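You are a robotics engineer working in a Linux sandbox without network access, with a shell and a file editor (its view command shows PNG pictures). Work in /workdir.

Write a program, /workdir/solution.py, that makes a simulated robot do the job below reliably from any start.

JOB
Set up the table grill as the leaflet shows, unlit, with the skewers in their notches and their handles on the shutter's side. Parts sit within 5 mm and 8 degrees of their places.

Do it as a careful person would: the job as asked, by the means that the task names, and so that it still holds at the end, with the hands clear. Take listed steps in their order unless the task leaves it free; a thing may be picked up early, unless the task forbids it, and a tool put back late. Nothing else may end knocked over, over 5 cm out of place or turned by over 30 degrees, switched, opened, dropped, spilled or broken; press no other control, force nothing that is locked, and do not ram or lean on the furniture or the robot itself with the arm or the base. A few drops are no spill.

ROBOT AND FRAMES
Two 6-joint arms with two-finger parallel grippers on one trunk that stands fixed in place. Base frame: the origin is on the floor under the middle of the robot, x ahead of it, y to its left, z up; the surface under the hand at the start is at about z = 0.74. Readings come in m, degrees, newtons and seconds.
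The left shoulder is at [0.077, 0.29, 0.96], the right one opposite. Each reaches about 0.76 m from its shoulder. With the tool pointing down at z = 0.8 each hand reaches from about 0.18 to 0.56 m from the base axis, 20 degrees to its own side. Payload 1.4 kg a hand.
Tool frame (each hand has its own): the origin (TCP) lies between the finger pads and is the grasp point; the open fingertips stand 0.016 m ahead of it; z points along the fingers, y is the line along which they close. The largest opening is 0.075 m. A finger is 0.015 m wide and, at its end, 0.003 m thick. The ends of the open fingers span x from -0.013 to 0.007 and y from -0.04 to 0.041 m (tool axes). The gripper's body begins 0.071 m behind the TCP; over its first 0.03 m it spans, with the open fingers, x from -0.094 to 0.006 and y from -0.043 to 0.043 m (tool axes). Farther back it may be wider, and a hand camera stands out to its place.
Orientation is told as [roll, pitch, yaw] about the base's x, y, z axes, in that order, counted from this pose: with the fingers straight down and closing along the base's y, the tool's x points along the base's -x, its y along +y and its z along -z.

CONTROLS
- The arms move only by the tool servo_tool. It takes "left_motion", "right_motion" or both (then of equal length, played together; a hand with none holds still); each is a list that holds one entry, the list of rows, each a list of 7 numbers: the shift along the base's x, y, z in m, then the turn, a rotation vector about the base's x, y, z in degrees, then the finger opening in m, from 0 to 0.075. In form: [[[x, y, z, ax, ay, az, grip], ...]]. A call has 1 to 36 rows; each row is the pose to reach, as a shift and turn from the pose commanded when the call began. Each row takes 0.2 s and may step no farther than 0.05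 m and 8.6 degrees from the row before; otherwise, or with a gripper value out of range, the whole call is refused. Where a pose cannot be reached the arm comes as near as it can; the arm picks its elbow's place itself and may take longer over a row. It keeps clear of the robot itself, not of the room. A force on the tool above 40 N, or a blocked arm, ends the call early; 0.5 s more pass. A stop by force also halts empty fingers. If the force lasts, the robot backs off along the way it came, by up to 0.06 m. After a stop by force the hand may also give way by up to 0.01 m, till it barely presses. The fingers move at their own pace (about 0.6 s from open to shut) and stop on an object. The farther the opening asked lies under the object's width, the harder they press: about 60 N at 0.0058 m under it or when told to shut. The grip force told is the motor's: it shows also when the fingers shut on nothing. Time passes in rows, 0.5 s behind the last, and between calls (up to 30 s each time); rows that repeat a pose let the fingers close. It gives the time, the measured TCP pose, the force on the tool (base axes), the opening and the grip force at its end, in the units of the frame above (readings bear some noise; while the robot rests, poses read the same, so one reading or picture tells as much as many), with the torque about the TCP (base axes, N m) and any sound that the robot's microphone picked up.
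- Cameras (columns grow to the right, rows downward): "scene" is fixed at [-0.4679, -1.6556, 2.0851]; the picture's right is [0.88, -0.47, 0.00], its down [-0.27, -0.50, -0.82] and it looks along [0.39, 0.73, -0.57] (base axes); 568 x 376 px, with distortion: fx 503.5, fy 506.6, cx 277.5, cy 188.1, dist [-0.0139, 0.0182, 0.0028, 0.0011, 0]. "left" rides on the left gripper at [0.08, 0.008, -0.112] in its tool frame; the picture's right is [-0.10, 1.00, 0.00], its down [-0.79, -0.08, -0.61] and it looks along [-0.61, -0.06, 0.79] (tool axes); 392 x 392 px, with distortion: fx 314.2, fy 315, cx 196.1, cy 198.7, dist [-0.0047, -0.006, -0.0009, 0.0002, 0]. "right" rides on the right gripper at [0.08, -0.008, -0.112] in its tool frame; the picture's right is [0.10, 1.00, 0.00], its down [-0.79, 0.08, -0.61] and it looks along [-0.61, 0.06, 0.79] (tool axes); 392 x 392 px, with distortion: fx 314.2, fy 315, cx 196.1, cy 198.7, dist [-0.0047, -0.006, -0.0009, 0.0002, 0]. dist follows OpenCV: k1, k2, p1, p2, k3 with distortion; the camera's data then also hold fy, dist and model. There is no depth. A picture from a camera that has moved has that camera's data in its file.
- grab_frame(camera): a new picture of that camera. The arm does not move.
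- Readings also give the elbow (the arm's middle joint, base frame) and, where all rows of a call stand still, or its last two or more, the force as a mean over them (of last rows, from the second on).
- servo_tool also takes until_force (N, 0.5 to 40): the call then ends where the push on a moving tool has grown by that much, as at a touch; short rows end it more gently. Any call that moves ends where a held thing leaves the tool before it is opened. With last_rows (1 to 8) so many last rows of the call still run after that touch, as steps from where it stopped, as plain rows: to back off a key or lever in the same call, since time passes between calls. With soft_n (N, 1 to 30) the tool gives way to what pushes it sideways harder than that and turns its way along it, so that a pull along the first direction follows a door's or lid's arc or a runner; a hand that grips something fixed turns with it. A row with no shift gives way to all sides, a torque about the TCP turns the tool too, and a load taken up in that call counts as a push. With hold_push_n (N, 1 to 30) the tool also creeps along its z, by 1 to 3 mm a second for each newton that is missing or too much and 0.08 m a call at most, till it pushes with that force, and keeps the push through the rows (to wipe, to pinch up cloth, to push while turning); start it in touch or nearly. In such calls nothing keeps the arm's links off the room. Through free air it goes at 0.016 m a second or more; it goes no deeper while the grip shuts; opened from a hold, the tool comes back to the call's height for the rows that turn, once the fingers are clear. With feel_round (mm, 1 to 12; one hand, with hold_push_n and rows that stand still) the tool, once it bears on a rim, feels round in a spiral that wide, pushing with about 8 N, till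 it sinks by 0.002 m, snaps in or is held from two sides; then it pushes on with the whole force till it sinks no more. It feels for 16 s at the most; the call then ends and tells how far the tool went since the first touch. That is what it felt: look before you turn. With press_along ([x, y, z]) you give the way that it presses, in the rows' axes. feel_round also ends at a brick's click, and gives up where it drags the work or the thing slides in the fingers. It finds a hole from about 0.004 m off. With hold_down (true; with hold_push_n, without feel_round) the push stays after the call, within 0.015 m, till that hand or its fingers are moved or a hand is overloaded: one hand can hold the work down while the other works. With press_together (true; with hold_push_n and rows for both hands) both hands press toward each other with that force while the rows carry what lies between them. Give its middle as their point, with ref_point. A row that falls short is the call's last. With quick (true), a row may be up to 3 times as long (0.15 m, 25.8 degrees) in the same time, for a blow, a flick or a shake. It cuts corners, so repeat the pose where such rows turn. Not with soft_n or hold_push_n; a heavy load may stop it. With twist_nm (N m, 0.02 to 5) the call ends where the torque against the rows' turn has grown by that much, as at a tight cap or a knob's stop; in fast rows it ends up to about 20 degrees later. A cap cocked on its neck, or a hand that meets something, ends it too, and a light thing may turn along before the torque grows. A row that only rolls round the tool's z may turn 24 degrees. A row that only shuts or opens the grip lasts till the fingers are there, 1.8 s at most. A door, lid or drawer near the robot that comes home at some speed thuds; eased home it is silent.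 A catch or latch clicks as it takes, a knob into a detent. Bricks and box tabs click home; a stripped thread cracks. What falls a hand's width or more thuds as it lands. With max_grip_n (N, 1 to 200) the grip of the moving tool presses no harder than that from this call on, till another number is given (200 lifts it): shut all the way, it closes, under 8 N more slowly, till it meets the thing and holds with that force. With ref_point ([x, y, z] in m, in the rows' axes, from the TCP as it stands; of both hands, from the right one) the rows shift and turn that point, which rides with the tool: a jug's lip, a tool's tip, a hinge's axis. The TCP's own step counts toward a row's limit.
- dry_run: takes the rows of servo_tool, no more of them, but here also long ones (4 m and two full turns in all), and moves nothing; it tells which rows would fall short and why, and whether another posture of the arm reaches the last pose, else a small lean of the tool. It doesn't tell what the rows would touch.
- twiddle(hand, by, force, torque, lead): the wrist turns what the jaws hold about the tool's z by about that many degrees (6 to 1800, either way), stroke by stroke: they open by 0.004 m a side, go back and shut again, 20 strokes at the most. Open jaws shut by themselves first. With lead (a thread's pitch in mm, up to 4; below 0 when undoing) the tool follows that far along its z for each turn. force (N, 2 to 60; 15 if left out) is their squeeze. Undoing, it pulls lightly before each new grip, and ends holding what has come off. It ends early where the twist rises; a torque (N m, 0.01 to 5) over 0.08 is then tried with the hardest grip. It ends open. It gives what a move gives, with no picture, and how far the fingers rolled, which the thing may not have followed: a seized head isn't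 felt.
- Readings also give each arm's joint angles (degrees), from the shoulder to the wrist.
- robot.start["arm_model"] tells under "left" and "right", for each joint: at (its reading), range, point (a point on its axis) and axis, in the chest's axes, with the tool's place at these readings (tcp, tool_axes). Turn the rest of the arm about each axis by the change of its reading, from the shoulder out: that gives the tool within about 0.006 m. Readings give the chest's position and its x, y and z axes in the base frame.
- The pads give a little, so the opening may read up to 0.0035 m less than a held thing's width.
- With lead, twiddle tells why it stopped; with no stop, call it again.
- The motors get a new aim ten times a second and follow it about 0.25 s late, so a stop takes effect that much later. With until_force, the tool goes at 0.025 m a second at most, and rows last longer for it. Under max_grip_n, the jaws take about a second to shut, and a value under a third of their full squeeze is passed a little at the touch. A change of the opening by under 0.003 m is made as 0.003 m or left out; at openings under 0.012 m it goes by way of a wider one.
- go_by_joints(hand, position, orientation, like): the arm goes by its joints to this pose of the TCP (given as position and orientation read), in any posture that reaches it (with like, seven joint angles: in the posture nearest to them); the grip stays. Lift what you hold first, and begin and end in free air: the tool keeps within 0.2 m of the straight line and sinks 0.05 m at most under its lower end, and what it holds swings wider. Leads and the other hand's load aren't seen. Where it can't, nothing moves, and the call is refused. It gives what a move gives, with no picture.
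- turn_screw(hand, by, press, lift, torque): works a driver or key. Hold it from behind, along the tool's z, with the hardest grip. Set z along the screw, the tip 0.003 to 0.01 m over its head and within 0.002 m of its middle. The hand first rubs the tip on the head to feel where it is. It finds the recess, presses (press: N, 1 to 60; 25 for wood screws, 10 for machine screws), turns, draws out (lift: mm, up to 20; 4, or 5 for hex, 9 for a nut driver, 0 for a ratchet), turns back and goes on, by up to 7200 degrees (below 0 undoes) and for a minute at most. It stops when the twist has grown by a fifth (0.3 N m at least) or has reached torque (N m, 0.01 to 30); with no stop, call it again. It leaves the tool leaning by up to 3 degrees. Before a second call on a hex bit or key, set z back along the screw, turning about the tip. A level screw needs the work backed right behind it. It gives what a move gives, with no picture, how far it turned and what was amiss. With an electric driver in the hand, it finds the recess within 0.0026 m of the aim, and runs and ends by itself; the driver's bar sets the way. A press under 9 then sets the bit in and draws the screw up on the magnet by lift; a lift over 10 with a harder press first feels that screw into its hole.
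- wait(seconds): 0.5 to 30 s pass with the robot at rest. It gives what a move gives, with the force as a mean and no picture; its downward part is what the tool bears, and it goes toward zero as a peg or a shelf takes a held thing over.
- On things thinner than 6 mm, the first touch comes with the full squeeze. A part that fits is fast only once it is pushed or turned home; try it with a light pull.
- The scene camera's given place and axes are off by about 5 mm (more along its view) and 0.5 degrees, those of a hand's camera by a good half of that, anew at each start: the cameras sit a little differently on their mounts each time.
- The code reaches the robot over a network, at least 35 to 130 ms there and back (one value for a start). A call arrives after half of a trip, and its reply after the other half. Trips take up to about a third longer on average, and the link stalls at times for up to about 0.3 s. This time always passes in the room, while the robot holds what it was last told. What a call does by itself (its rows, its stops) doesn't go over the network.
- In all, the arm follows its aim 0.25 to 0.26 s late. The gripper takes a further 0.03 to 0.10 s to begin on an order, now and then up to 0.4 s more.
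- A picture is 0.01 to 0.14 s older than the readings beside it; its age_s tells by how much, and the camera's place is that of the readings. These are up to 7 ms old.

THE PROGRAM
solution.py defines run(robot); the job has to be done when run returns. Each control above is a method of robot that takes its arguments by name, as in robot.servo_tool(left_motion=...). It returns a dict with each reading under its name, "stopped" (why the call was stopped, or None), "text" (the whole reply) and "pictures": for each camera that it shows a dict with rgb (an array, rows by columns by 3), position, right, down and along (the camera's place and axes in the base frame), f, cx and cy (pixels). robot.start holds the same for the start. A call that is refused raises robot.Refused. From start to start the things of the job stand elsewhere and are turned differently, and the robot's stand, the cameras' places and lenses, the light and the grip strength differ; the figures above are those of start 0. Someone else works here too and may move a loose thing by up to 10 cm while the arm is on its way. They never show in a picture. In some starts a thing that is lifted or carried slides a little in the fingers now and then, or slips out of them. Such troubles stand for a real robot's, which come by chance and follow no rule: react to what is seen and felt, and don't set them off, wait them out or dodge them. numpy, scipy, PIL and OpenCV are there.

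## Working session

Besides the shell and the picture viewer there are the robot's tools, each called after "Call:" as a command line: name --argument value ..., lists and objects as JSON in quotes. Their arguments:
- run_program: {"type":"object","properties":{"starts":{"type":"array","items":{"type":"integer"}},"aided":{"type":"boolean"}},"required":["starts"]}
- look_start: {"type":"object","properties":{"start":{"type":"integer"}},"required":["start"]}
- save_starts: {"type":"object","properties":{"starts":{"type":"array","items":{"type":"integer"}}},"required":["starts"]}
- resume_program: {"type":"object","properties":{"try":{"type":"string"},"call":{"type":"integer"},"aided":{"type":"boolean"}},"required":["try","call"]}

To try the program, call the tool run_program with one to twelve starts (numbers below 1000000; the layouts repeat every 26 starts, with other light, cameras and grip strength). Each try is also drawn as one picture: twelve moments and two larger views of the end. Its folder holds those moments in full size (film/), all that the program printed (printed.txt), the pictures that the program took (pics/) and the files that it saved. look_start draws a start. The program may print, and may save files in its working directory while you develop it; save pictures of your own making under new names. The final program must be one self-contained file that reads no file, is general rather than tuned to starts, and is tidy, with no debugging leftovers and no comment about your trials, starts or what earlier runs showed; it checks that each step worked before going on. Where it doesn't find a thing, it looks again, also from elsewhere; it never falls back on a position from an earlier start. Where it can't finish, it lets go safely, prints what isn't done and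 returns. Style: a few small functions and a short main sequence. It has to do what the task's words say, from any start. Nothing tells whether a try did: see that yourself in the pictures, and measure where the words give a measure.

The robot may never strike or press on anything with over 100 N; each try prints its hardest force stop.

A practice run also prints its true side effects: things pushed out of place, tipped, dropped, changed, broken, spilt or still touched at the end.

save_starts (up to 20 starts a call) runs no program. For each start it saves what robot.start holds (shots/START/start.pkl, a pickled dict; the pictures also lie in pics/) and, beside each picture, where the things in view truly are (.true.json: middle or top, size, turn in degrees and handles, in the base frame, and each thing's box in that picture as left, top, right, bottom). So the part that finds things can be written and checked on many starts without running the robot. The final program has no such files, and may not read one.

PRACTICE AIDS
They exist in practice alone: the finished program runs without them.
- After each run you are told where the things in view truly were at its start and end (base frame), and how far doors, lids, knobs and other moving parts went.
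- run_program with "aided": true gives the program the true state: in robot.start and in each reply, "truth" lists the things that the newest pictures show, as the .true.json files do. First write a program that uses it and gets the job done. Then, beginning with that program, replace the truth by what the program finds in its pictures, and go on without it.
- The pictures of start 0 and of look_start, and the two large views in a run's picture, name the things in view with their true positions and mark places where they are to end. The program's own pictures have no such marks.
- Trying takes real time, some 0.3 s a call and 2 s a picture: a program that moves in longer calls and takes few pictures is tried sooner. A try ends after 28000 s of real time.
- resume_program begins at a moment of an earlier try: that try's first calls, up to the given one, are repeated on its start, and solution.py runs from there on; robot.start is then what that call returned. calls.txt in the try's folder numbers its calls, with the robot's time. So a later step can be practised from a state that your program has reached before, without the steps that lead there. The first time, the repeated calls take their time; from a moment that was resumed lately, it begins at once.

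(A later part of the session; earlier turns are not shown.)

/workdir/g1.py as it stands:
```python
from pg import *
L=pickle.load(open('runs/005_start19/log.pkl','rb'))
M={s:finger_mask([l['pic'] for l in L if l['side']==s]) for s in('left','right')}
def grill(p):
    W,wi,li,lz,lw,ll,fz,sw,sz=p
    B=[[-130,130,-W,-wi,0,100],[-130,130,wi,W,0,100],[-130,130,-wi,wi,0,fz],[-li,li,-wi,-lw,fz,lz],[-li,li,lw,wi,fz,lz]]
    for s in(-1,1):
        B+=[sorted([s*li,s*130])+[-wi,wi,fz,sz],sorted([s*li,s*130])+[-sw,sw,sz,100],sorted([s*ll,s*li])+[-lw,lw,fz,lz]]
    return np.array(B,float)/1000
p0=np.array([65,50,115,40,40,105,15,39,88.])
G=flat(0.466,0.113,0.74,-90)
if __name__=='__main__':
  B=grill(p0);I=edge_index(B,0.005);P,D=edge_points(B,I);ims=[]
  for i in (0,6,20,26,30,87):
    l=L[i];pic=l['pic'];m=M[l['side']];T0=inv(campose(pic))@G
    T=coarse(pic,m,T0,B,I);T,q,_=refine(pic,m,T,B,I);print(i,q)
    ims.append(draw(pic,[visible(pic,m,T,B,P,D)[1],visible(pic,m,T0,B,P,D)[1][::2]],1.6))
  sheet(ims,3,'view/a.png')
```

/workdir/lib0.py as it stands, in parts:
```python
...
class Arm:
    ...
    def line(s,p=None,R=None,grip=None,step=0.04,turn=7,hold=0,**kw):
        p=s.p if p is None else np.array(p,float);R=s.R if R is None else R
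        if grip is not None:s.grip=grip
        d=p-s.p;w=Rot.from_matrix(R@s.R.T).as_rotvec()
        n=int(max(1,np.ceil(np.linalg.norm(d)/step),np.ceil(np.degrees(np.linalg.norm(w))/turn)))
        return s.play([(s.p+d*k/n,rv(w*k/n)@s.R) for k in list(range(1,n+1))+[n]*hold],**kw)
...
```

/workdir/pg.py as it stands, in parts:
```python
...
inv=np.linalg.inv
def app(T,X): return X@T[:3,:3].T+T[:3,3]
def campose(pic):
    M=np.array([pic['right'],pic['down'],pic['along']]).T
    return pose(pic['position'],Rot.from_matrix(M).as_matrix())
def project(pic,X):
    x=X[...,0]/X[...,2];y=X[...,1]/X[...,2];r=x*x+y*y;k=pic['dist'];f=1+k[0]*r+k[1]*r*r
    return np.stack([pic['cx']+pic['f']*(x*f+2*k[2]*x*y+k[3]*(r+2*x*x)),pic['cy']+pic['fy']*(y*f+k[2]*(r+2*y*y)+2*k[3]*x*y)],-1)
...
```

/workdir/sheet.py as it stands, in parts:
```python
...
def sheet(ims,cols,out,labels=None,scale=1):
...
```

```bash
cd /workdir; cat pg.py; cat cam.py truth.py sheet.py; cat solution.py | tail -80
```

```text
# offline photogrammetry helpers
import numpy as np,cv2,pickle
from scipy.optimize import least_squares
from scipy.ndimage import map_coordinates
from kin import *
from sheet import sheet
from PIL import Image
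np.set_printoptions(precision=2,suppress=True,linewidth=170)
def pose(p,R):
    T=np.eye(4);T[:3,:3]=R;T[:3,3]=p;return T
def se3(x): return pose(x[:3],rv(x[3:6]))
def flat(x,y,z,yaw): return pose([x,y,z],rv([0,0,np.radians(yaw)]))
inv=np.linalg.inv
def app(T,X): return X@T[:3,:3].T+T[:3,3]
def campose(pic):
    M=np.array([pic['right'],pic['down'],pic['along']]).T
    return pose(pic['position'],Rot.from_matrix(M).as_matrix())
def project(pic,X):
    x=X[...,0]/X[...,2];y=X[...,1]/X[...,2];r=x*x+y*y;k=pic['dist'];f=1+k[0]*r+k[1]*r*r
    return np.stack([pic['cx']+pic['f']*(x*f+2*k[2]*x*y+k[3]*(r+2*x*x)),pic['cy']+pic['fy']*(y*f+k[2]*(r+2*y*y)+2*k[3]*x*y)],-1)
def inside(B,P): return ((P[:,None]>B[None,:,0::2])&(P[:,None]<B[None,:,1::2])).all(-1).any(-1)
def edge_index(B,step):
    """samples as (box, axis, corner a, corner b, fraction)"""
    out=[]
    for i,b in enumerate(B):
        for ax in range(3):
            L=b[2*ax+1]-b[2*ax];n=max(1,int(L/step))
            for u in (0,1):
                for v in (0,1):
                    out+=[(i,ax,u,v,(k+.5)/n) for k in range(n)]
    I=np.array(out);P,D=edge_points(B,I)
    ax=I[:,1].astype(int);E=np.eye(3);U=E[(ax+1)%3]*2e-4;V=E[(ax+2)%3]*2e-4
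    c=sum(inside(B,P+a*U+b*V).astype(int) for a in(-1,1) for b in(-1,1))
    return I[c%2==1]
def edge_points(B,I):
    i,ax,u,v=I[:,:4].astype(int).T;t=I[:,4];n=np.arange(len(I));P=np.zeros((len(I),3))
    P[n,ax]=B[i,2*ax]*(1-t)+B[i,2*ax+1]*t
    P[n,(ax+1)%3]=B[i,2*((ax+1)%3)+u];P[n,(ax+2)%3]=B[i,2*((ax+2)%3)+v]
    return P,np.eye(3)[ax]
def hidden(B,P,eye):
    d=eye-P;d[np.abs(d)<1e-9]=1e-9
    a=(B[None,:,0::2]+1e-4-P[:,None])/d[:,None];b=(B[None,:,1::2]-1e-4-P[:,None])/d[:,None]
    lo=np.minimum(a,b).max(-1);hi=np.maximum(a,b).min(-1)
    return ((hi>np.maximum(lo,1e-3))&(lo<1)).any(-1)
def finger_mask(pics):
    m=np.percentile(np.array([p['rgb'].max(-1) for p in pics]),85,axis=0)<105
    m=m.astype(np.uint8);m[330:]=1;m[:130]=0
    m[:]=np.maximum.accumulate(m,axis=0)
    return cv2.dilate(m,np.ones((7,7),np.uint8))>0
def prep(pic,s=0.7): return cv2.GaussianBlur(np.sqrt(pic['rgb'].astype(np.float32)),(0,0),s)
def visible(pic,mask,T,B,P,D):
    X=app(T,P);uv=project(pic,X);h,w=mask.shape
    k=(X[:,2]>0.02)&(np.abs(X[:,:2]).max(1)<X[:,2])&(uv>3).all(1)&(uv[:,0]<w-4)&(uv[:,1]<h-4)
    k[k]=~mask[uv[k,1].astype(int),uv[k,0].astype(int)]
    k[k]=~hidden(B,P[k],inv(T)[:3,3])
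    t=project(pic,app(T,P[k]+1e-4*D[k]))-uv[k];t/=np.linalg.norm(t,axis=1,keepdims=True)
    return k,uv[k],np.stack([-t[:,1],t[:,0]],1)
def search(img,uv,n,reach):
    s=np.arange(-reach-1,reach+1.1,0.5);t=np.stack([n[:,1],-n[:,0]],1)
    pr=0
    for a in(-2,-1,0,1,2):
        q=(uv[:,None]+s[None,:,None]*n[:,None]+a*t[:,None]).astype(np.float32)
        pr=pr+cv2.remap(img,q[...,0],q[...,1],cv2.INTER_LINEAR,borderMode=cv2.BORDER_REPLICATE)/5
    g=np.linalg.norm(pr[:,2:]-pr[:,:-2],axis=-1);s=s[1:-1]
    pk=(g[:,1:-1]>=g[:,:-2])&(g[:,1:-1]>g[:,2:])
    sc=np.where(pk,np.minimum(g[:,1:-1],1.5)*np.exp(-0.5*(s[1:-1]/(0.7*reach))**2),0)
    j=sc.argmax(1)+1;i=np.arange(len(uv));a,b,c=g[i,j-1],g[i,j],g[i,j+1]
    off=s[j]+0.25*(a-c)/np.minimum(a-2*b+c,-1e-6)
    return off,np.where(sc.max(1)>0,b,0)
def draw(pic,uvs,scale=3,cols=None):
    im=cv2.resize(pic['rgb'],None,fx=scale,fy=scale,interpolation=cv2.INTER_CUBIC)
    for j,uv in enumerate(uvs):
        for u,v in uv: cv2.circle(im,(int((u+.5)*scale),int((v+.5)*scale)),1,[(0,255,255),(255,0,255),(0,255,0),(255,0,0)][j%4],-1)
    return im
def omaps(img,mask,blur):
    gx=cv2.Sobel(img,cv2.CV_32F,1,0)/8;gy=cv2.Sobel(img,cv2.CV_32F,0,1)/8
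    k=(gx*gx+gy*gy).argmax(-1)[...,None];gx=np.take_along_axis(gx,k,-1)[...,0];gy=np.take_along_axis(gy,k,-1)[...,0]
    m=np.minimum(np.hypot(gx,gy),0.6)*~mask;a=np.arctan2(gy,gx)
    return np.array([cv2.GaussianBlur(m*np.cos(a-b)**8,(0,0),blur) for b in np.arange(12)*np.pi/12])
def coarse(pic,mask,T,B,I,rad=45):
    P,D=edge_points(B,I);M=omaps(prep(pic,1),mask,2.5);best=(-1,)
    M=np.pad(M,((0,0),(rad+2,rad+2),(rad+2,rad+2)))
    for roll in np.arange(-6,7,2):
      for dz in(-.012,0,.012):
        T1=se3([0,0,dz,0,0,np.radians(roll)])@T
        k,uv,n=visible(pic,mask,T1,B,P,D)
        if k.sum()<20:continue
        b=np.round(np.arctan2(n[:,1],n[:,0])/(np.pi/12)).astype(int)%12;u=np.round(uv).astype(int)+2
        S=sum(M[bb,y:y+2*rad+1,x:x+2*rad+1] for bb,(x,y) in zip(b,u))/k.sum()
        j=np.unravel_index(S.argmax(),S.shape)
        if S.max()>best[0]:best=(S.max(),se3([0,0,0,-(j[0]-rad)/314,(j[1]-rad)/314,0])@T1)
    return best[-1] if len(best)>1 else T
def refine(pic,mask,T,B,I,reaches=(10,8,6,4,3,2,2),T0=None):
    P,D=edge_points(B,I);img=prep(pic)
    for reach in reaches:
        k,uv,n=visible(pic,mask,T,B,P,D)
        if k.sum()<10:return T,0,np.eye(6)
        off,g=search(img,uv,n,reach);w=(g>0.25)*1.0
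        X=app(T,P[k])
        J=np.stack([((project(pic,app(se3(e*1e-5),X))-uv)*n).sum(1)/1e-5 for e in np.eye(6)],1)
        x=np.zeros(6)
        for _ in range(6):
            r=off-J@x;W=w/(1+(r/(0.25*reach))**2)
            H=J.T@(J*W[:,None]);x=np.linalg.solve(H+np.diag([1/.005**2]*3+[1/.03**2]*3)*.05*reach,J.T@(W*off))
        T=se3(x)@T
    return T,((np.abs(off)<1)&(g>.25)).mean(),H
def bundle(model,p,views,reaches=(4,3,3,2,2,1.5,1.5),free=None,step=0.004,prior=None,fixpose=False):
    """views: list of [pic,mask,T]; returns p"""
    p=np.array(p,float);imgs=[prep(v[0]) for v in views];free=np.arange(len(p)) if free is None else np.array(free)
    for reach in reaches:
        B=model(p);I=edge_index(B,step);P,D=edge_points(B,I)
        dP=[(edge_points(model(p+1e-3*np.eye(len(p))[j]),I)[0]-P)/1e-3 for j in free]
        S=np.eye(len(free))*0.3;b=np.zeros(len(free));keep=[];res=[]
        for v,img in zip(views,imgs):
            pic,mask,T=v;k,uv,n=visible(pic,mask,T,B,P,D)
            if k.sum()<8:keep.append(None);continue
            off,g=search(img,uv,n,reach);w=(g>0.25)/(1+(off/(0.4*reach))**2);X=app(T,P[k]);res+=list(off[g>.25])
            J=np.stack([((project(pic,app(se3(e*1e-5),X))-uv)*n).sum(1)/1e-5 for e in np.eye(6)],1)
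            K=np.stack([((project(pic,app(T,P[k]+d[k]*1e-2))-uv)*n).sum(1)/1e-2 for d in dP],1)
            Hi=inv(J.T@(J*w[:,None])+np.diag([1/.005**2]*3+[1/.03**2]*3)*(1e9 if fixpose else .05));C=J.T@(K*w[:,None]);a=J.T@(w*off)
            S+=K.T@(K*w[:,None])-C.T@Hi@C;b+=K.T@(w*off)-C.T@Hi@a;keep.append((Hi,C,a))
        dp=np.linalg.solve(S,b);p[free]+=dp
        for v,kk in zip(views,keep):
            if kk:v[2]=se3(kk[0]@(kk[2]-kk[1]@dp))@v[2]
        print(reach,p,'med',np.median(np.abs(res)).round(2))
    print('sd',np.sqrt(np.diag(inv(S)))*0.5)
    return p
import numpy as np,pickle
def ray(p,u,v):
    d=np.array(p['right'])*(u-p['cx'])/p['f']+np.array(p['down'])*(v-p['cy'])/p['fy']+np.array(p['along'])
    return d
def hit(p,u,v,z):
    d=ray(p,u,v);o=np.array(p['position']);return o+d*(z-o[2])/d[2]
def proj(p,X):
    X=np.asarray(X,float)-np.array(p['position'])
    z=X@np.array(p['along'])
    return np.stack([p['cx']+p['f']*(X@np.array(p['right']))/z,p['cy']+p['fy']*(X@np.array(p['down']))/z],-1)
def start(i): return pickle.load(open(f'/workdir/shots/{i}/start.pkl','rb'))
import json,glob
def things(i):
    T={}
    for c in ['scene','left','right']:
        for t in json.load(open(f'/workdir/shots/{i}/pics/000_{c}.true.json'))['things']:
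            T[(t['name'],tuple(t['centre']))]=t
    return list(T.values())
import sys,pickle,numpy as np
from PIL import Image, ImageDraw
def sheet(ims,cols,out,labels=None,scale=1):
    ims=[Image.fromarray(i) if isinstance(i,np.ndarray) else (Image.open(i) if isinstance(i,str) else i) for i in ims]
    ims=[i.resize((int(i.width*scale),int(i.height*scale)),Image.LANCZOS) if scale!=1 else i for i in ims]
    w=max(i.width for i in ims);h=max(i.height for i in ims)
    rows=(len(ims)+cols-1)//cols
    S=Image.new('RGB',(w*cols,h*rows))
    d=ImageDraw.Draw(S)
    for k,i in enumerate(ims):
        S.paste(i,(k%cols*w,k//cols*h))
        if labels: d.text((k%cols*w+3,k//cols*h+3),str(labels[k]),fill=(0,255,255))
    S.save(out)
if __name__=='__main__':
    out=sys.argv[1];cols=int(sys.argv[2]);scale=float(sys.argv[3])
    fs=sys.argv[4:]
    sheet(fs,cols,out,[f.split('/')[-1] for f in fs],scale)
    W=p-R@[TX,0,TZ]-[0.06,0.3*s,0.96]
    a=np.arctan2(W[1],W[0]);M=rv([0,0,-a])@R
    pitch=np.arctan2(M[0,2],M[2,2])%(2*np.pi);q4=-np.arcsin(M[1,2]);q5=np.arctan2(M[1,0],M[1,1])
    r=np.hypot(W[0],W[1])-0.02-LINK*np.sin(pitch);h=W[2]-LINK*np.cos(pitch)
    d=np.hypot(r,h);c=(d*d-UP**2-FORE**2)/(2*UP*FORE)
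    if abs(c)>1:return None
    e=np.arccos(c);q1=np.arctan2(r,h)-np.arctan2(FORE*np.sin(e),UP+FORE*c)
    return np.array([a,q1,e+BEND,pitch-q1-e-BEND,q4,q5])
def ok(side,p,R,m=3):
    q=ik(side,np.array(p,float),R)
    return q is not None and (q>LO+np.radians(m)).all() and (q<HI-np.radians(m)).all() and q[2]>BEND+np.radians(12)
import pickle
class Arm:
    def __init__(s,robot,side,log):
        s.robot,s.side,s.log=robot,side,log
        s.read(robot.start);s.grip=0.075
    def read(s,r):
        s.r=r
        s.p=np.array(r[s.side+'_position']);s.R=ori(*r[s.side+'_orientation'])
        s.F=np.array(r[s.side+'_force']);s.w=r[s.side+'_gripper_width']
    def play(s,poses,**kw):
        rows=[[*map(float,p-s.p),*map(float,Rot.from_matrix(R@s.R.T).as_rotvec(degrees=True)),float(s.grip)] for p,R in poses]
        r=s.robot.servo_tool(**{s.side+'_motion':[rows]},**kw)
        s.read(r);p,R=poses[-1]
        print(s.side,'cmd',p.round(4),'err',((s.p-p)*1000).round(1),Rot.from_matrix(s.R@R.T).as_rotvec(degrees=True).round(1),'F',s.F,'w',s.w,r['stopped'],r['clock'],r['text'][:r['text'].find('clock')].strip())
        return r
    def line(s,p=None,R=None,grip=None,step=0.04,turn=7,hold=0,**kw):
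        p=s.p if p is None else np.array(p,float);R=s.R if R is None else R
        if grip is not None:s.grip=grip
        d=p-s.p;w=Rot.from_matrix(R@s.R.T).as_rotvec()
        n=int(max(1,np.ceil(np.linalg.norm(d)/step),np.ceil(np.degrees(np.linalg.norm(w))/turn)))
        return s.play([(s.p+d*k/n,rv(w*k/n)@s.R) for k in list(range(1,n+1))+[n]*hold],**kw)
    def go(s,p,R,grip=None):
        if grip is not None:s.grip=grip
        a=ik(s.side,s.p,s.R);b=ik(s.side,np.array(p,float),R)
        for n in range(1,60):
            P=[fk(s.side,a+(b-a)*k/n) for k in range(n+1)]
            if all(np.linalg.norm(u[0]-v[0])<0.04 and Rot.from_matrix(u[1]@v[1].T).magnitude()<0.13 for u,v in zip(P,P[1:])):break
        P=P[1:]
        while P:
            r=s.play(P[:30]);P=P[30:]
        return r
    def look(s,tag=''):
        r=s.robot.grab_frame(camera=s.side)
        s.log.append(dict(tag=tag,side=s.side,read={k:v for k,v in s.r.items() if k not in('text','pictures','truth')},pic=r['pictures'][s.side],truth=r.get('truth')))
        return r
def view(side,X,dist,yaw,tilt,roll=0):
    R=rv([0,0,np.radians(yaw)])@rv([0,-np.radians(tilt),0])@rv([np.radians(roll),0,0])@R0
    d=np.array([-np.sin(np.radians(22)),0,np.cos(np.radians(22))])
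    return np.array(X)-R@(d*dist+[0.08,0,-0.112]),R
def run(robot):
    log=[]
    L=Arm(robot,'left',log);Rr=Arm(robot,'right',log)
    Rr.go([0.3,-0.35,1.0],ori())
    L.go([0.45,0.3,1.05],ori(0,-30,0))
    for y,s in ((0.32,0.25),(0.21,0.25),(0.32,0.165),(0.30,0.175),(0.21,0.165),(0.11,0.165),(0.10,0.25),(0.06,0.075),(0.04,0.075),(0.08,0.085),(0.27,0.075)):
        X=[0.6416+0.5*s,y,0.74+0.866*s];done=False
        for dist in (0.185,0.2,0.22,0.25):
            for tilt,yaw in ((38,0),(45,-10),(50,-15),(55,-20)):
                p,R=view('left',X,dist,yaw,tilt)
                if not done and ok('left',p,R,2) and (p+R@[0.08,0,-0.112])[2]>0.88:
                    L.go(p,R);L.look('leaf');done=True;print(dist,tilt)
    L.go([0.45,0.2,1.05],ori(0,-20,0))
    X=np.array([0.40,0.12,1.0])
    L.go(X,ori())
    Rr.go([0.33,-0.25,1.03],ori(0,0,40))
    Rr.go(*view('right',X+[0.02,0,0.05],0.33,80,62))
    for grip in (0.075,0.02):
      for yaw in (-10,-55,-100,35,80) if grip>0.05 else (80,-10):
        L.go(X+[0.02,0,0]-ori(0,0,yaw)@[-0.02,0,0],ori(0,0,yaw),grip);r=Rr.look('grip');log[-1]['read'].update({k:v for k,v in L.r.items() if k.startswith('left')})
    Rr.go([0.33,-0.25,1.03],ori(0,0,40))
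    L.go([0.33,0.113,0.95],ori(0,-45,0),0.075)
    for g in (0.075,0.06,0.045,0.03,0.015,0.0):
        L.line(grip=g);L.look('open')
    L.line([0.36,0.113,0.815])
    r=L.line([0.40,0.113,0.815],step=0.004,until_force=18)
    print([t for t in L.look('push')['truth'] if 'grill' in t['name']])
    L.line([0.34,0.113,0.85])
    print([t for t in L.look('push')['truth'] if 'grill' in t['name']])
    pickle.dump(log,open('log.pkl','wb'))
```

```bash
cd /workdir; cat l1.py; cat g2.py | head -60; cat g4.py; cat p1.py; cat p2.py; cat shots/0/pics/000_scene.true.json | head -c 3500
```

```text
from p1 import *
p,idx,Ts=pickle.load(open('g3.pkl','rb'))
G=flat(0.465,0.113,0.74,-90)
C={i:G@inv(T) for i,T in zip(idx,Ts) if i not in(2,28,73,85,82)}
sift=cv2.SIFT_create(contrastThreshold=0.02);F={}
for i in C:
    g=cv2.resize(cv2.cvtColor(L[i]['pic']['rgb'],cv2.COLOR_RGB2GRAY),None,fx=2,fy=2,interpolation=cv2.INTER_CUBIC)
    k,d=sift.detectAndCompute(g,cv2.resize((~M[L[i]['side']]).astype(np.uint8),None,fx=2,fy=2));F[i]=((np.array([x.pt for x in k])-.5)/2,d)
bf=cv2.BFMatcher();pts=[]
def rays(i,uv):
    p=L[i]['pic'];d=np.c_[(uv[:,0]-p['cx'])/p['f'],(uv[:,1]-p['cy'])/p['fy'],np.ones(len(uv))]@C[i][:3,:3].T;return d/np.linalg.norm(d,axis=1,keepdims=True)
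ids=list(C)
for a in ids:
  for b in ids:
    if b<=a or b>a+8:continue
    m=[x for x,y in bf.knnMatch(F[a][1],F[b][1],k=2) if x.distance<0.7*y.distance]
    if len(m)<5:continue
    A=rays(a,F[a][0][[x.queryIdx for x in m]]);Bq=rays(b,F[b][0][[x.trainIdx for x in m]])
    for u,v in zip(A,Bq):
        if u@v>np.cos(0.2):continue
        t=np.linalg.lstsq(np.c_[u,-v],C[b][:3,3]-C[a][:3,3],rcond=None)[0];X=C[a][:3,3]+t[0]*u;Y=C[b][:3,3]+t[1]*v
        if np.linalg.norm(X-Y)<.002 and X[0]>.64 and X[2]>.75 and X[0]<.9:pts.append((X+Y)/2)
pts=np.array(pts);print(len(pts))
r=least_squares(lambda x:pts[:,0]-(x[0]+x[1]*(pts[:,1]-.113)+x[2]*(pts[:,2]-.74)),[.66,0,.5],loss='cauchy',f_scale=.003);print(r.x*1000,np.degrees(np.arctan(r.x[2])),np.percentile(pts,[2,98],axis=0))
from g1 import *
def grill(p):
    W,wi,li,lz,lw,ll,fz,sw,sz,H,so=p
    B=[[-130,130,-W,-wi,0,H],[-130,130,wi,W,0,H],[-130,130,-wi,wi,0,fz],[-li,li,-wi,-lw,fz,lz],[-li,li,lw,wi,fz,lz]]
    for s in(-1,1):
        B+=[sorted([s*li,s*130])+[-wi,wi,fz,sz],sorted([s*li,s*130])+[-sw,sw,sz,H],sorted([s*ll,s*li])+[-lw,lw,fz,lz]]
    return np.array(B,float)/1000
if __name__=='__main__':
  p=np.r_[p0,100,0];B=grill(p);I=edge_index(B,0.005);V=[];idx=[]
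  for i,l in enumerate(L):
    if l['tag']!='grill':continue
    pic=l['pic'];m=M[l['side']];T0=inv(campose(pic))@G
    T=coarse(pic,m,T0,B,I);T,q,_=refine(pic,m,T,B,I);print(i,round(q,2),end='; ')
    if q>0.4:V.append([pic,m,T]);idx.append(i)
  p=bundle(grill,p,V,(5,4,4,3,3,2,2,1.5,1.5))
  pickle.dump((p,idx,[v[2] for v in V]),open('g2.pkl','wb'))
from g2 import *
p,idx,Ts=pickle.load(open('g3.pkl','rb'))
def grill2(q):
    a,b,c,d,e,zb,z0,z1,s0,s1,t0,t1=q
    B=[[-b,b,-d,-66,zb,z0]]
    for s in(-1,1):
        B+=[sorted([s*a,s*b])+[-d,-66,z0,z1],sorted([s*c,s*b])+[-d,-e,z0,z1],sorted([s*s0,s*s1])+[-66.6,-65,t0,t1]]
    return np.vstack([grill(p),np.array(B,float)/1000])
if __name__=='__main__':
  V=[[L[i]['pic'],M[L[i]['side']],T] for i,T in zip(idx,Ts) if i not in(2,28,73,85,82)]
  # triangulate by eye: print the ray hits of the guide plane
  q=np.array([29.5,31.5,21,76.5,74.5,13,16,44,85,95,10,80.])
  q=bundle(grill2,q,V,(6,5,4,3,3,2,2,1.5,1.2,1.2),fixpose=True,step=0.003)
  B=grill2(q);I=edge_index(B,0.002);P,D=edge_points(B,I)
  sheet([draw(V[i][0],[visible(V[i][0],V[i][1],V[i][2],B,P,D)[1]],4)[:600,200:1400] for i in (10,12,13,3)],1,'view/a.png',None,0.8)
  pickle.dump(q,open('g4.pkl','wb'))
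from g1 import *
CAL={'left':[0.65,0.24,0.24,0.61,0.78,-1.38,-1.19,2.56,-0.63,-0.4,-0.18,0.05],'right':[-0.92,1.02,-0.4,0.64,-2.45,-3.57,1.39,1.56,-0.54,-0.45,0.55,-0.5]}
MOUNT={}
for s in('left','right'):
    A=[inv(pose(l['read'][s+'_position'],ori(*l['read'][s+'_orientation'])))@campose(l['pic']) for l in L if l['side']==s]
    MOUNT[s]=pose(np.mean([a[:3,3] for a in A],0),Rot.from_matrix([a[:3,:3] for a in A]).mean().as_matrix())
def cam(l):
    s=l['side'];T=campose(l['pic'])@inv(MOUNT[s]);y=np.array(CAL[s]);q=ik(s,T[:3,3],T[:3,:3])
    return pose(*fk(s,q+np.radians(y[:6])))@MOUNT[s]@se3(np.r_[y[6:9]*1e-3,np.radians(y[9:12])])
def mm(B):return np.array(B,float)/1000
def rail(p):
    w,n,z,pitch=p;e=[-130]+[k*pitch+s*n for k in range(-2,3) for s in(-1,1)]+[130]
    return mm([[-130,130,-w,w,0,z]]+[[a,b,-w,w,z,24] for a,b in zip(e[::2],e[1::2])])
def grate(p):
    t,a,b,s,pitch,tx,ty,H,W=p;e=[-55]+[k*pitch+d*s for k in range(-3,4) for d in(-1,1)]+[55]
    return mm([[-55,55,-a,a,0,t],[-55,55,b,W,0,t],[-55,55,-W,-b,0,t],[-tx,tx,-ty,ty,t,H]]+[[u,v,-b,b,0,t] for u,v in zip(e[::2],e[1::2])])
def pan(p):
    t,h,r,tx,ty,H,W=p
    return mm([[-100,100,-W,W,0,t],[-100,100,W-r,W,t,h],[-100,100,-W,r-W,t,h],[-100,r-100,-W,W,t,h],[100-r,100,-W,W,t,h],[-tx,tx,-ty,ty,t,H]])
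def shutter(p):
    sx,sy,t,H,x,hz=p
    return mm([[-x,x,-t,t,4,H],[-36,36,-16,16,0,4],[-36,36,sy,16,4,hz],[-36,36,-16,-sy,4,hz],[-36,-sx,-16,16,4,hz],[sx,36,-16,16,4,hz]])
def job(model,p,poses,ids,step=0.002):
    B=model(p);I=edge_index(B,step*2);V=[]
    for i in ids:
      for W in poses:
        l=L[i];m=M[l['side']];T=inv(cam(l))@W;P,D=edge_points(B,I)
        if visible(l['pic'],m,T,B,P,D)[0].mean()<0.25:continue
        T=coarse(l['pic'],m,T,B,I,6) if 0 else T
        T,q,_=refine(l['pic'],m,T,B,I,(5,4,3,2));print(i,round(q,2),end='; ')
        if q>.45:V.append([l['pic'],m,T])
    print();p=bundle(model,p,V,(3,3,2,2,1.5,1.5,1.2),step=step)
    B=model(p);I=edge_index(B,step);P,D=edge_points(B,I);ims=[]
    for v in V[-3:]:
        uv=visible(*v,B,P,D)[1];c=(uv.mean(0)*3).astype(int);im=Image.fromarray(draw(v[0],[uv],3)).crop((c[0]-300,c[1]-225,c[0]+300,c[1]+225));ims.append(im)
    return ims
if __name__=='__main__':
  ims=job(rail,[4.5,3,16,42],[flat(.234,.175,.74,78),flat(.296,.113,.74,-90)],range(54,60))
  ims+=job(grate,[5,10,40,3,14,15,3,24,48.5],[flat(.333,-.11,.74,-97),flat(.46,-.098,.74,-88)],range(90,107))
  ims+=job(pan,[2,8,2,15,3,24,38],[flat(.569,-.15,.74,91)],range(101,107))
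  ims+=job(shutter,[29,4,3,49,28,16],[flat(.251,.405,.74,-87)],range(48,54))
  sheet(ims,3,'view/a.png')
from p1 import *
def coarse2(pic,mask,T,B,I,rad=28):
    P,D=edge_points(B,I);Mm=omaps(prep(pic,.8),mask,1.2);best=(-1,)
    Mm=np.pad(Mm,((0,0),(rad+2,rad+2),(rad+2,rad+2)))
    for roll in (-1.5,0,1.5):
      for dz in(-.005,0,.005):
        T1=se3([0,0,dz,0,0,np.radians(roll)])@T
        k,uv,n=visible(pic,mask,T1,B,P,D)
        if k.sum()<20:continue
        b=np.round(np.arctan2(n[:,1],n[:,0])/(np.pi/12)).astype(int)%12;u=np.round(uv).astype(int)+2
        S=sum(Mm[bb,y:y+2*rad+1,x:x+2*rad+1] for bb,(x,y) in zip(b,u))/k.sum()
        j=np.unravel_index(S.argmax(),S.shape);z=app(T1,P[k])[:,2].mean()
        if S.max()>best[0]:best=(S.max(),se3([(j[1]-rad)/314*z,(j[0]-rad)/314*z,0,0,0,0])@T1)
    return best[-1] if len(best)>1 else T
OUT=[]
def job(model,p,poses,ids,step=0.002,free=None):
    B=model(p);I=edge_index(B,step*2);V=[];meta=[]
    for i in ids:
      for W in poses:
        l=L[i];m=M[l['side']];T=inv(cam(l))@W;P,D=edge_points(B,I)
        if visible(l['pic'],m,T,B,P,D)[0].mean()<0.25:continue
        T=coarse2(l['pic'],m,T,B,I)
        T,q,_=refine(l['pic'],m,T,B,I,(3,2,2))
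        if q>.45:V.append([l['pic'],m,T]);meta.append((i,W,q))
    p=bundle(model,p,V,(3,3,2,2,1.5,1.5,1.2),step=step,free=free)
    B=model(p);I=edge_index(B,step);P,D=edge_points(B,I);ims=[]
    for v,(i,W,q) in zip(V,meta):
        E=cam(L[i])@v[2];d=E[:3,3]-cam(L[i])[:3,3];h=cam(L[i])[:3,3]+d*(W[2,3]-cam(L[i])[2,3])/d[2]
        T,q,H=refine(*v,B,I,(1.5,));OUT.append((i,W,T,H,q,model.__name__))
        print(i,model.__name__,round(q,2),'err',(E[:3,3]-W[:3,3])*1e3,'on plane',(h-W[:3,3])[:2]*1e3,np.degrees(Rot.from_matrix(E[:3,:3]@W[:3,:3].T).as_rotvec()))
    for v in V[-3:]:
        uv=visible(*v,B,P,D)[1];c=(uv.mean(0)*3).astype(int);im=Image.fromarray(draw(v[0],[uv],3)).crop((c[0]-300,c[1]-190,c[0]+300,c[1]+190));ims.append(im)
    return ims
if __name__=='__main__':
  ims=job(rail,[4.5,3,16,42],[flat(.234,.175,.74,78),flat(.296,.113,.74,-90)],range(54,60))
  ims+=job(grate,[5.5,9,40,3,14,16,3.5,24,48.5],[flat(.333,-.11,.74,-97),flat(.46,-.098,.74,-88)],range(91,107))
  ims+=job(pan,[2,8,2,17,3,24,38],[flat(.569,-.15,.74,91)],range(101,107),free=range(5))
  ims+=job(shutter,[29,4,3,49,28,16],[flat(.251,.405,.74,-87)],range(48,54))
  sheet(ims,3,'view/a.png');pickle.dump(OUT,open('p2.pkl','wb'))
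{"time_s": 0.0, "things": [{"name": "ash pan", "centre": [0.57, -0.258, 0.752], "size": [0.2, 0.076, 0.024], "yaw": -84.0, "tilt": 0, "foot_top_z": [0.74, 0.764], "box": [318, 206, 361, 238]}, {"name": "fire grate", "centre": [0.273, -0.205, 0.752], "size": [0.11, 0.097, 0.024], "yaw": 126.0, "tilt": 0, "foot_top_z": [0.74, 0.764], "box": [258, 225, 289, 247]}, {"name": "fire grate", "centre": [0.419, -0.192, 0.752], "size": [0.11, 0.097, 0.024], "yaw": -92.0, "tilt": 0, "foot_top_z": [0.74, 0.764], "box": [285, 214, 317, 235]}, {"name": "charcoal stick", "centre": [0.293, -0.326, 0.751], "size": [0.085, 0.025, 0.023], "yaw": -14.0, "tilt": 0, "foot_top_z": [0.74, 0.763], "box": [280, 245, 301, 254]}, {"name": "charcoal stick", "centre": [0.45, -0.353, 0.751], "size": [0.085, 0.025, 0.023], "yaw": 6.0, "tilt": 0, "foot_top_z": [0.74, 0.763], "box": [319, 236, 337, 248]}, {"name": "charcoal stick", "centre": [0.593, -0.063, 0.751], "size": [0.085, 0.025, 0.023], "yaw": 124.0, "tilt": 0, "foot_top_z": [0.74, 0.763], "box": [315, 191, 329, 201]}, {"name": "charcoal stick", "centre": [0.342, 0.009, 0.751], "size": [0.085, 0.025, 0.023], "yaw": -69.0, "tilt": 0, "foot_top_z": [0.74, 0.763], "box": [256, 197, 272, 208]}, {"name": "vent shutter", "centre": [0.251, 0.286, 0.766], "size": [0.056, 0.006, 0.045], "yaw": -91.0, "tilt": 0, "foot_top_z": [0.744, 0.789], "box": [218, 169, 224, 181]}, {"name": "skewer rail", "centre": [0.249, 0.02, 0.752], "size": [0.26, 0.009, 0.024], "yaw": 96.0, "tilt": 0, "foot_top_z": [0.74, 0.764], "box": [246, 206, 260, 225]}, {"name": "skewer rail", "centre": [0.296, 0.013, 0.752], "size": [0.26, 0.009, 0.024], "yaw": -90.0, "tilt": 0, "foot_top_z": [0.74, 0.764], "box": [246, 193, 268, 223]}, {"name": "chicken skewer", "centre": [0.335, 0.241,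 0.754], "size": [0.027, 0.166, 0.021], "yaw": 176.0, "tilt": 0, "foot_top_z": [0.744, 0.765]}, {"name": "leek skewer", "centre": [0.484, 0.276, 0.754], "size": [0.027, 0.166, 0.021], "yaw": 0.0, "tilt": 0, "foot_top_z": [0.744, 0.765], "box": [258, 159, 264, 168]}, {"name": "leek skewer", "centre": [0.532, 0.276, 0.754], "size": [0.027, 0.166, 0.021], "yaw": 0.0, "tilt": 0, "foot_top_z": [0.744, 0.765]}, {"name": "chicken skewer", "centre": [0.606, 0.209, 0.75], "size": [0.027, 0.166, 0.021], "yaw": 170.0, "tilt": 0, "foot_top_z": [0.74, 0.761], "box": [287, 159, 299, 173]}, {"name": "clay table grill", "centre": [0.46, 0.013, 0.79], "size": [0.26, 0.143, 0.1], "yaw": -90.0, "tilt": 0, "foot_top_z": [0.74, 0.84], "box": [262, 166, 315, 215]}, {"name": "shutter holder", "centre": [0.251, 0.286, 0.748], "size": [0.072, 0.032, 0.016], "yaw": -91.0, "tilt": 0, "foot_top_z": [0.74, 0.756], "box": [216, 174, 227, 185]}]}
```

```bash
cd /workdir; python -c "
import pickle
from sheet import sheet
L=pickle.load(open('runs/006_start19/log.pkl','rb'))
P=[l for l in L if l['tag']=='leaf']
sheet([P[i]['pic']['rgb'] for i in (2,3,7,8,9,10)],3,'view/leaf2.png',labels=[2,3,7,8,9,10],scale=1.6)
"
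```

```text
(no output)
```

View /workdir/view/leaf2.png

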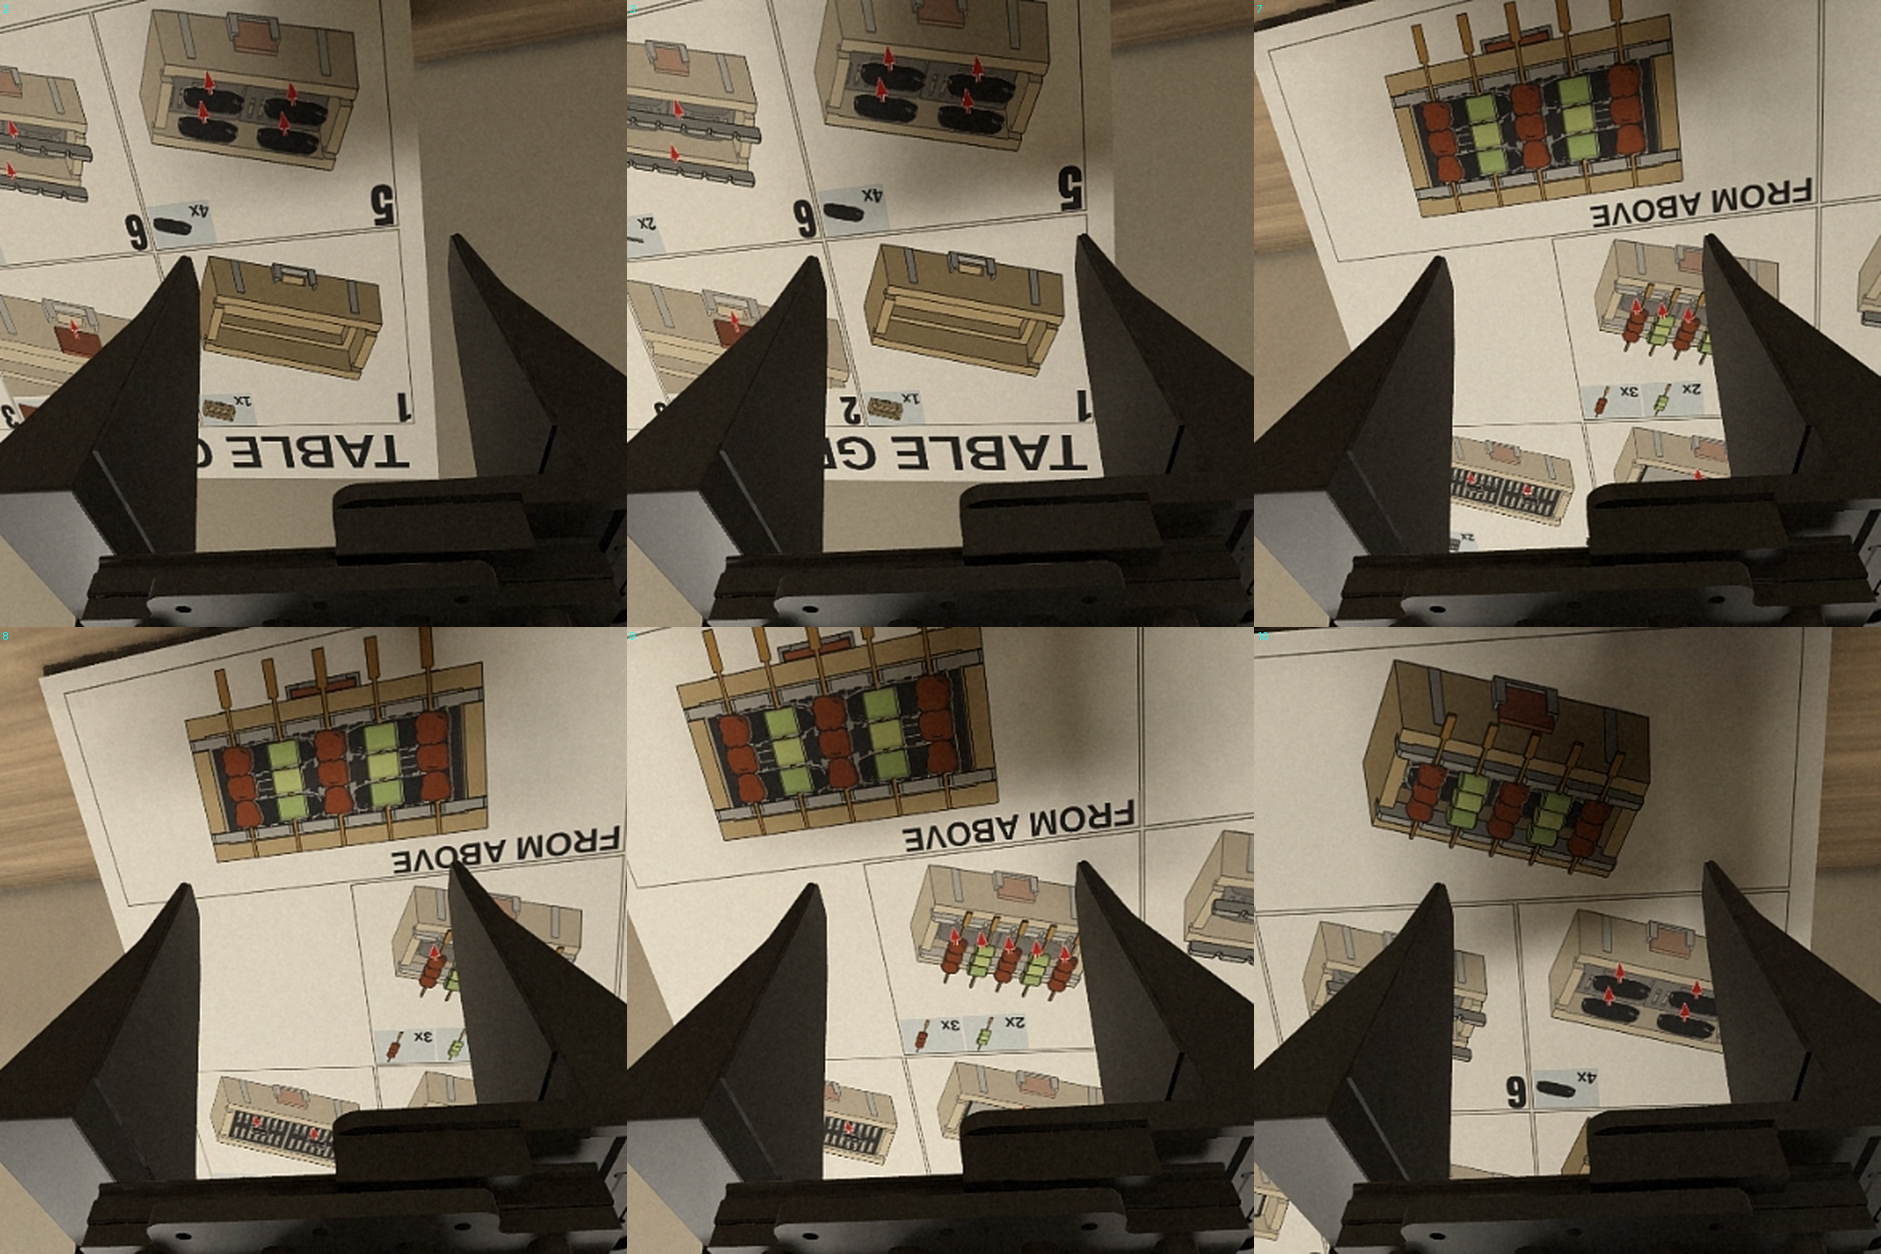

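```bash
cd /workdir; cat > l2.py <<'E'
from pg import *
L=pickle.load(open('runs/006_start19/log.pkl','rb'))
P=[l for l in L if l['tag']=='leaf']
def rect(l,y0,y1,s0,s1,res=0.00012):
    pic=l['pic'];T=inv(campose(pic))
    y,s=np.meshgrid(np.arange(y1,y0,-res),np.arange(s1,s0,-res))
    X=np.stack([0.6416+0.5*s,y,0.74+0.866*s],-1)
    uv=project(pic,app(T,X)).astype(np.float32)
    im=cv2.remap(pic['rgb'],uv[...,0],uv[...,1],cv2.INTER_LANCZOS4)
    return np.clip((im/255.)**0.7*300,0,255).astype(np.uint8)
if __name__=='__main__':
    sheet([rect(P[7],-0.05,0.15,0.0,0.13,0.0002),rect(P[8],-0.05,0.15,0.0,0.13,0.0002),rect(P[2],0.22,0.40,0.11,0.23,0.0002),rect(P[3],0.22,0.40,0.11,0.23,0.0002)],2,'view/a.png')
E
python l2.py
```

```text
(no output)
```

View /workdir/view/a.png

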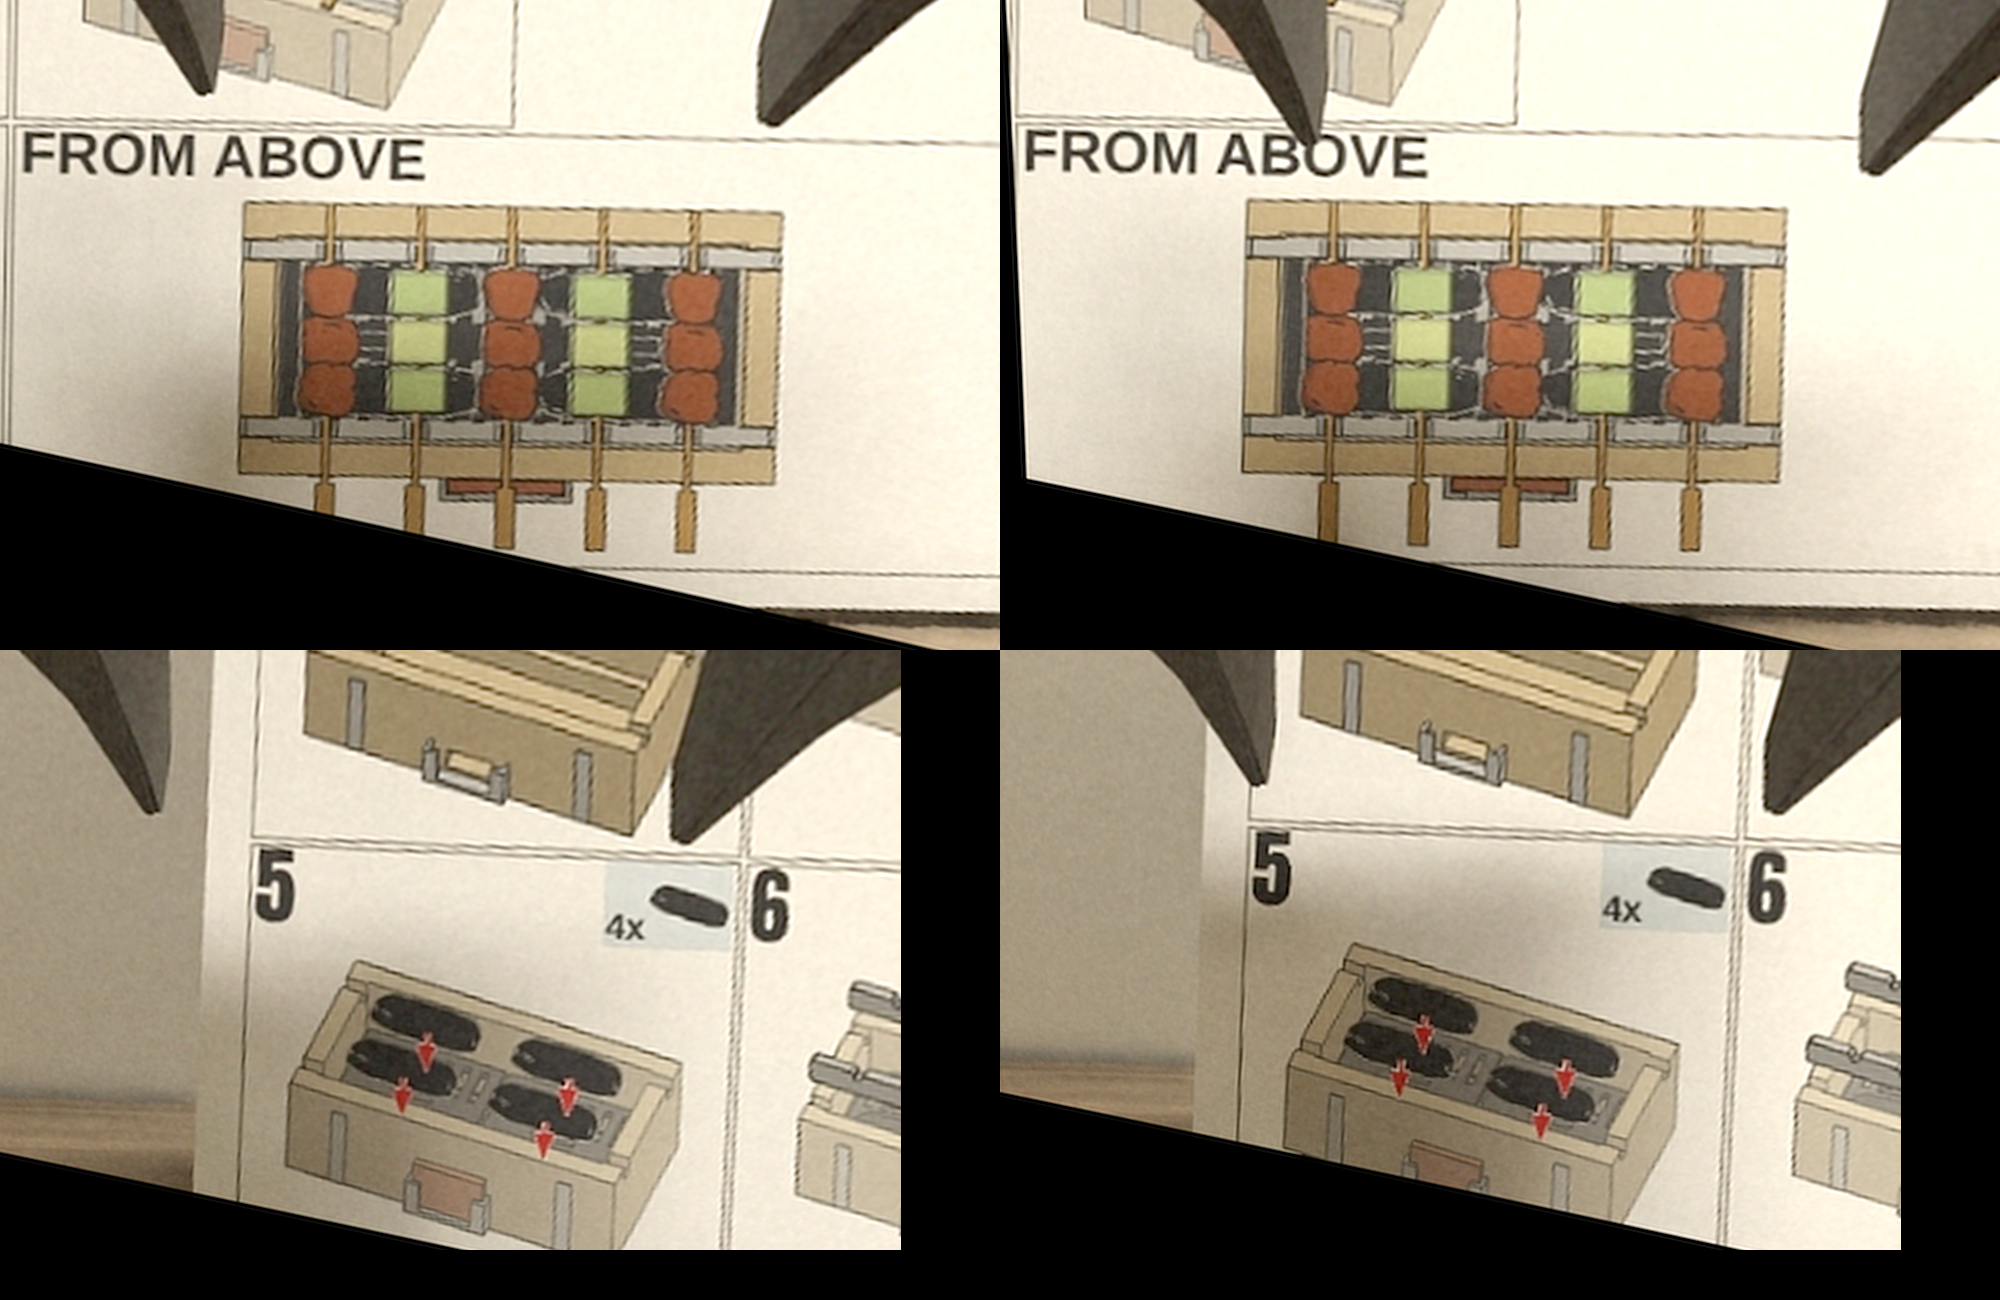

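```bash
cd /workdir; cat > l3.py <<'E'
from l2 import *
a=rect(P[8],-0.05,0.15,0.0,0.13,0.0002)
src=np.float32([[247,199],[787,208],[780,482],[242,472]]);k=6
dst=np.float32([[-130,-66],[130,-66],[130,66],[-130,66]])*k+[150*k,80*k]
im=cv2.warpPerspective(a,cv2.getPerspectiveTransform(src,dst.astype(np.float32)),(300*k,190*k),flags=cv2.INTER_CUBIC)
for x in range(-140,150,10):
    cv2.line(im,((x+150)*k,0),((x+150)*k,12),(0,0,255));cv2.putText(im,str(x),((x+150)*k-12,24),0,0.4,(0,0,255))
for y in range(-100,80,10):
    cv2.line(im,(0,(80-y)*k),(40,(80-y)*k),(0,0,255));cv2.putText(im,str(y),(42,(80-y)*k+4),0,0.4,(0,0,255))
for x in range(-140,150,10):
  for y in range(-100,80,10):cv2.circle(im,((x+150)*k,(80-y)*k),1,(0,0,255),-1)
Image.fromarray(im).save('view/a.png')
b=rect(P[2],0.27,0.375,0.12,0.19,0.00006)
Image.fromarray(b).save('view/b.png')
E
python l3.py
```

```text
(no output)
```

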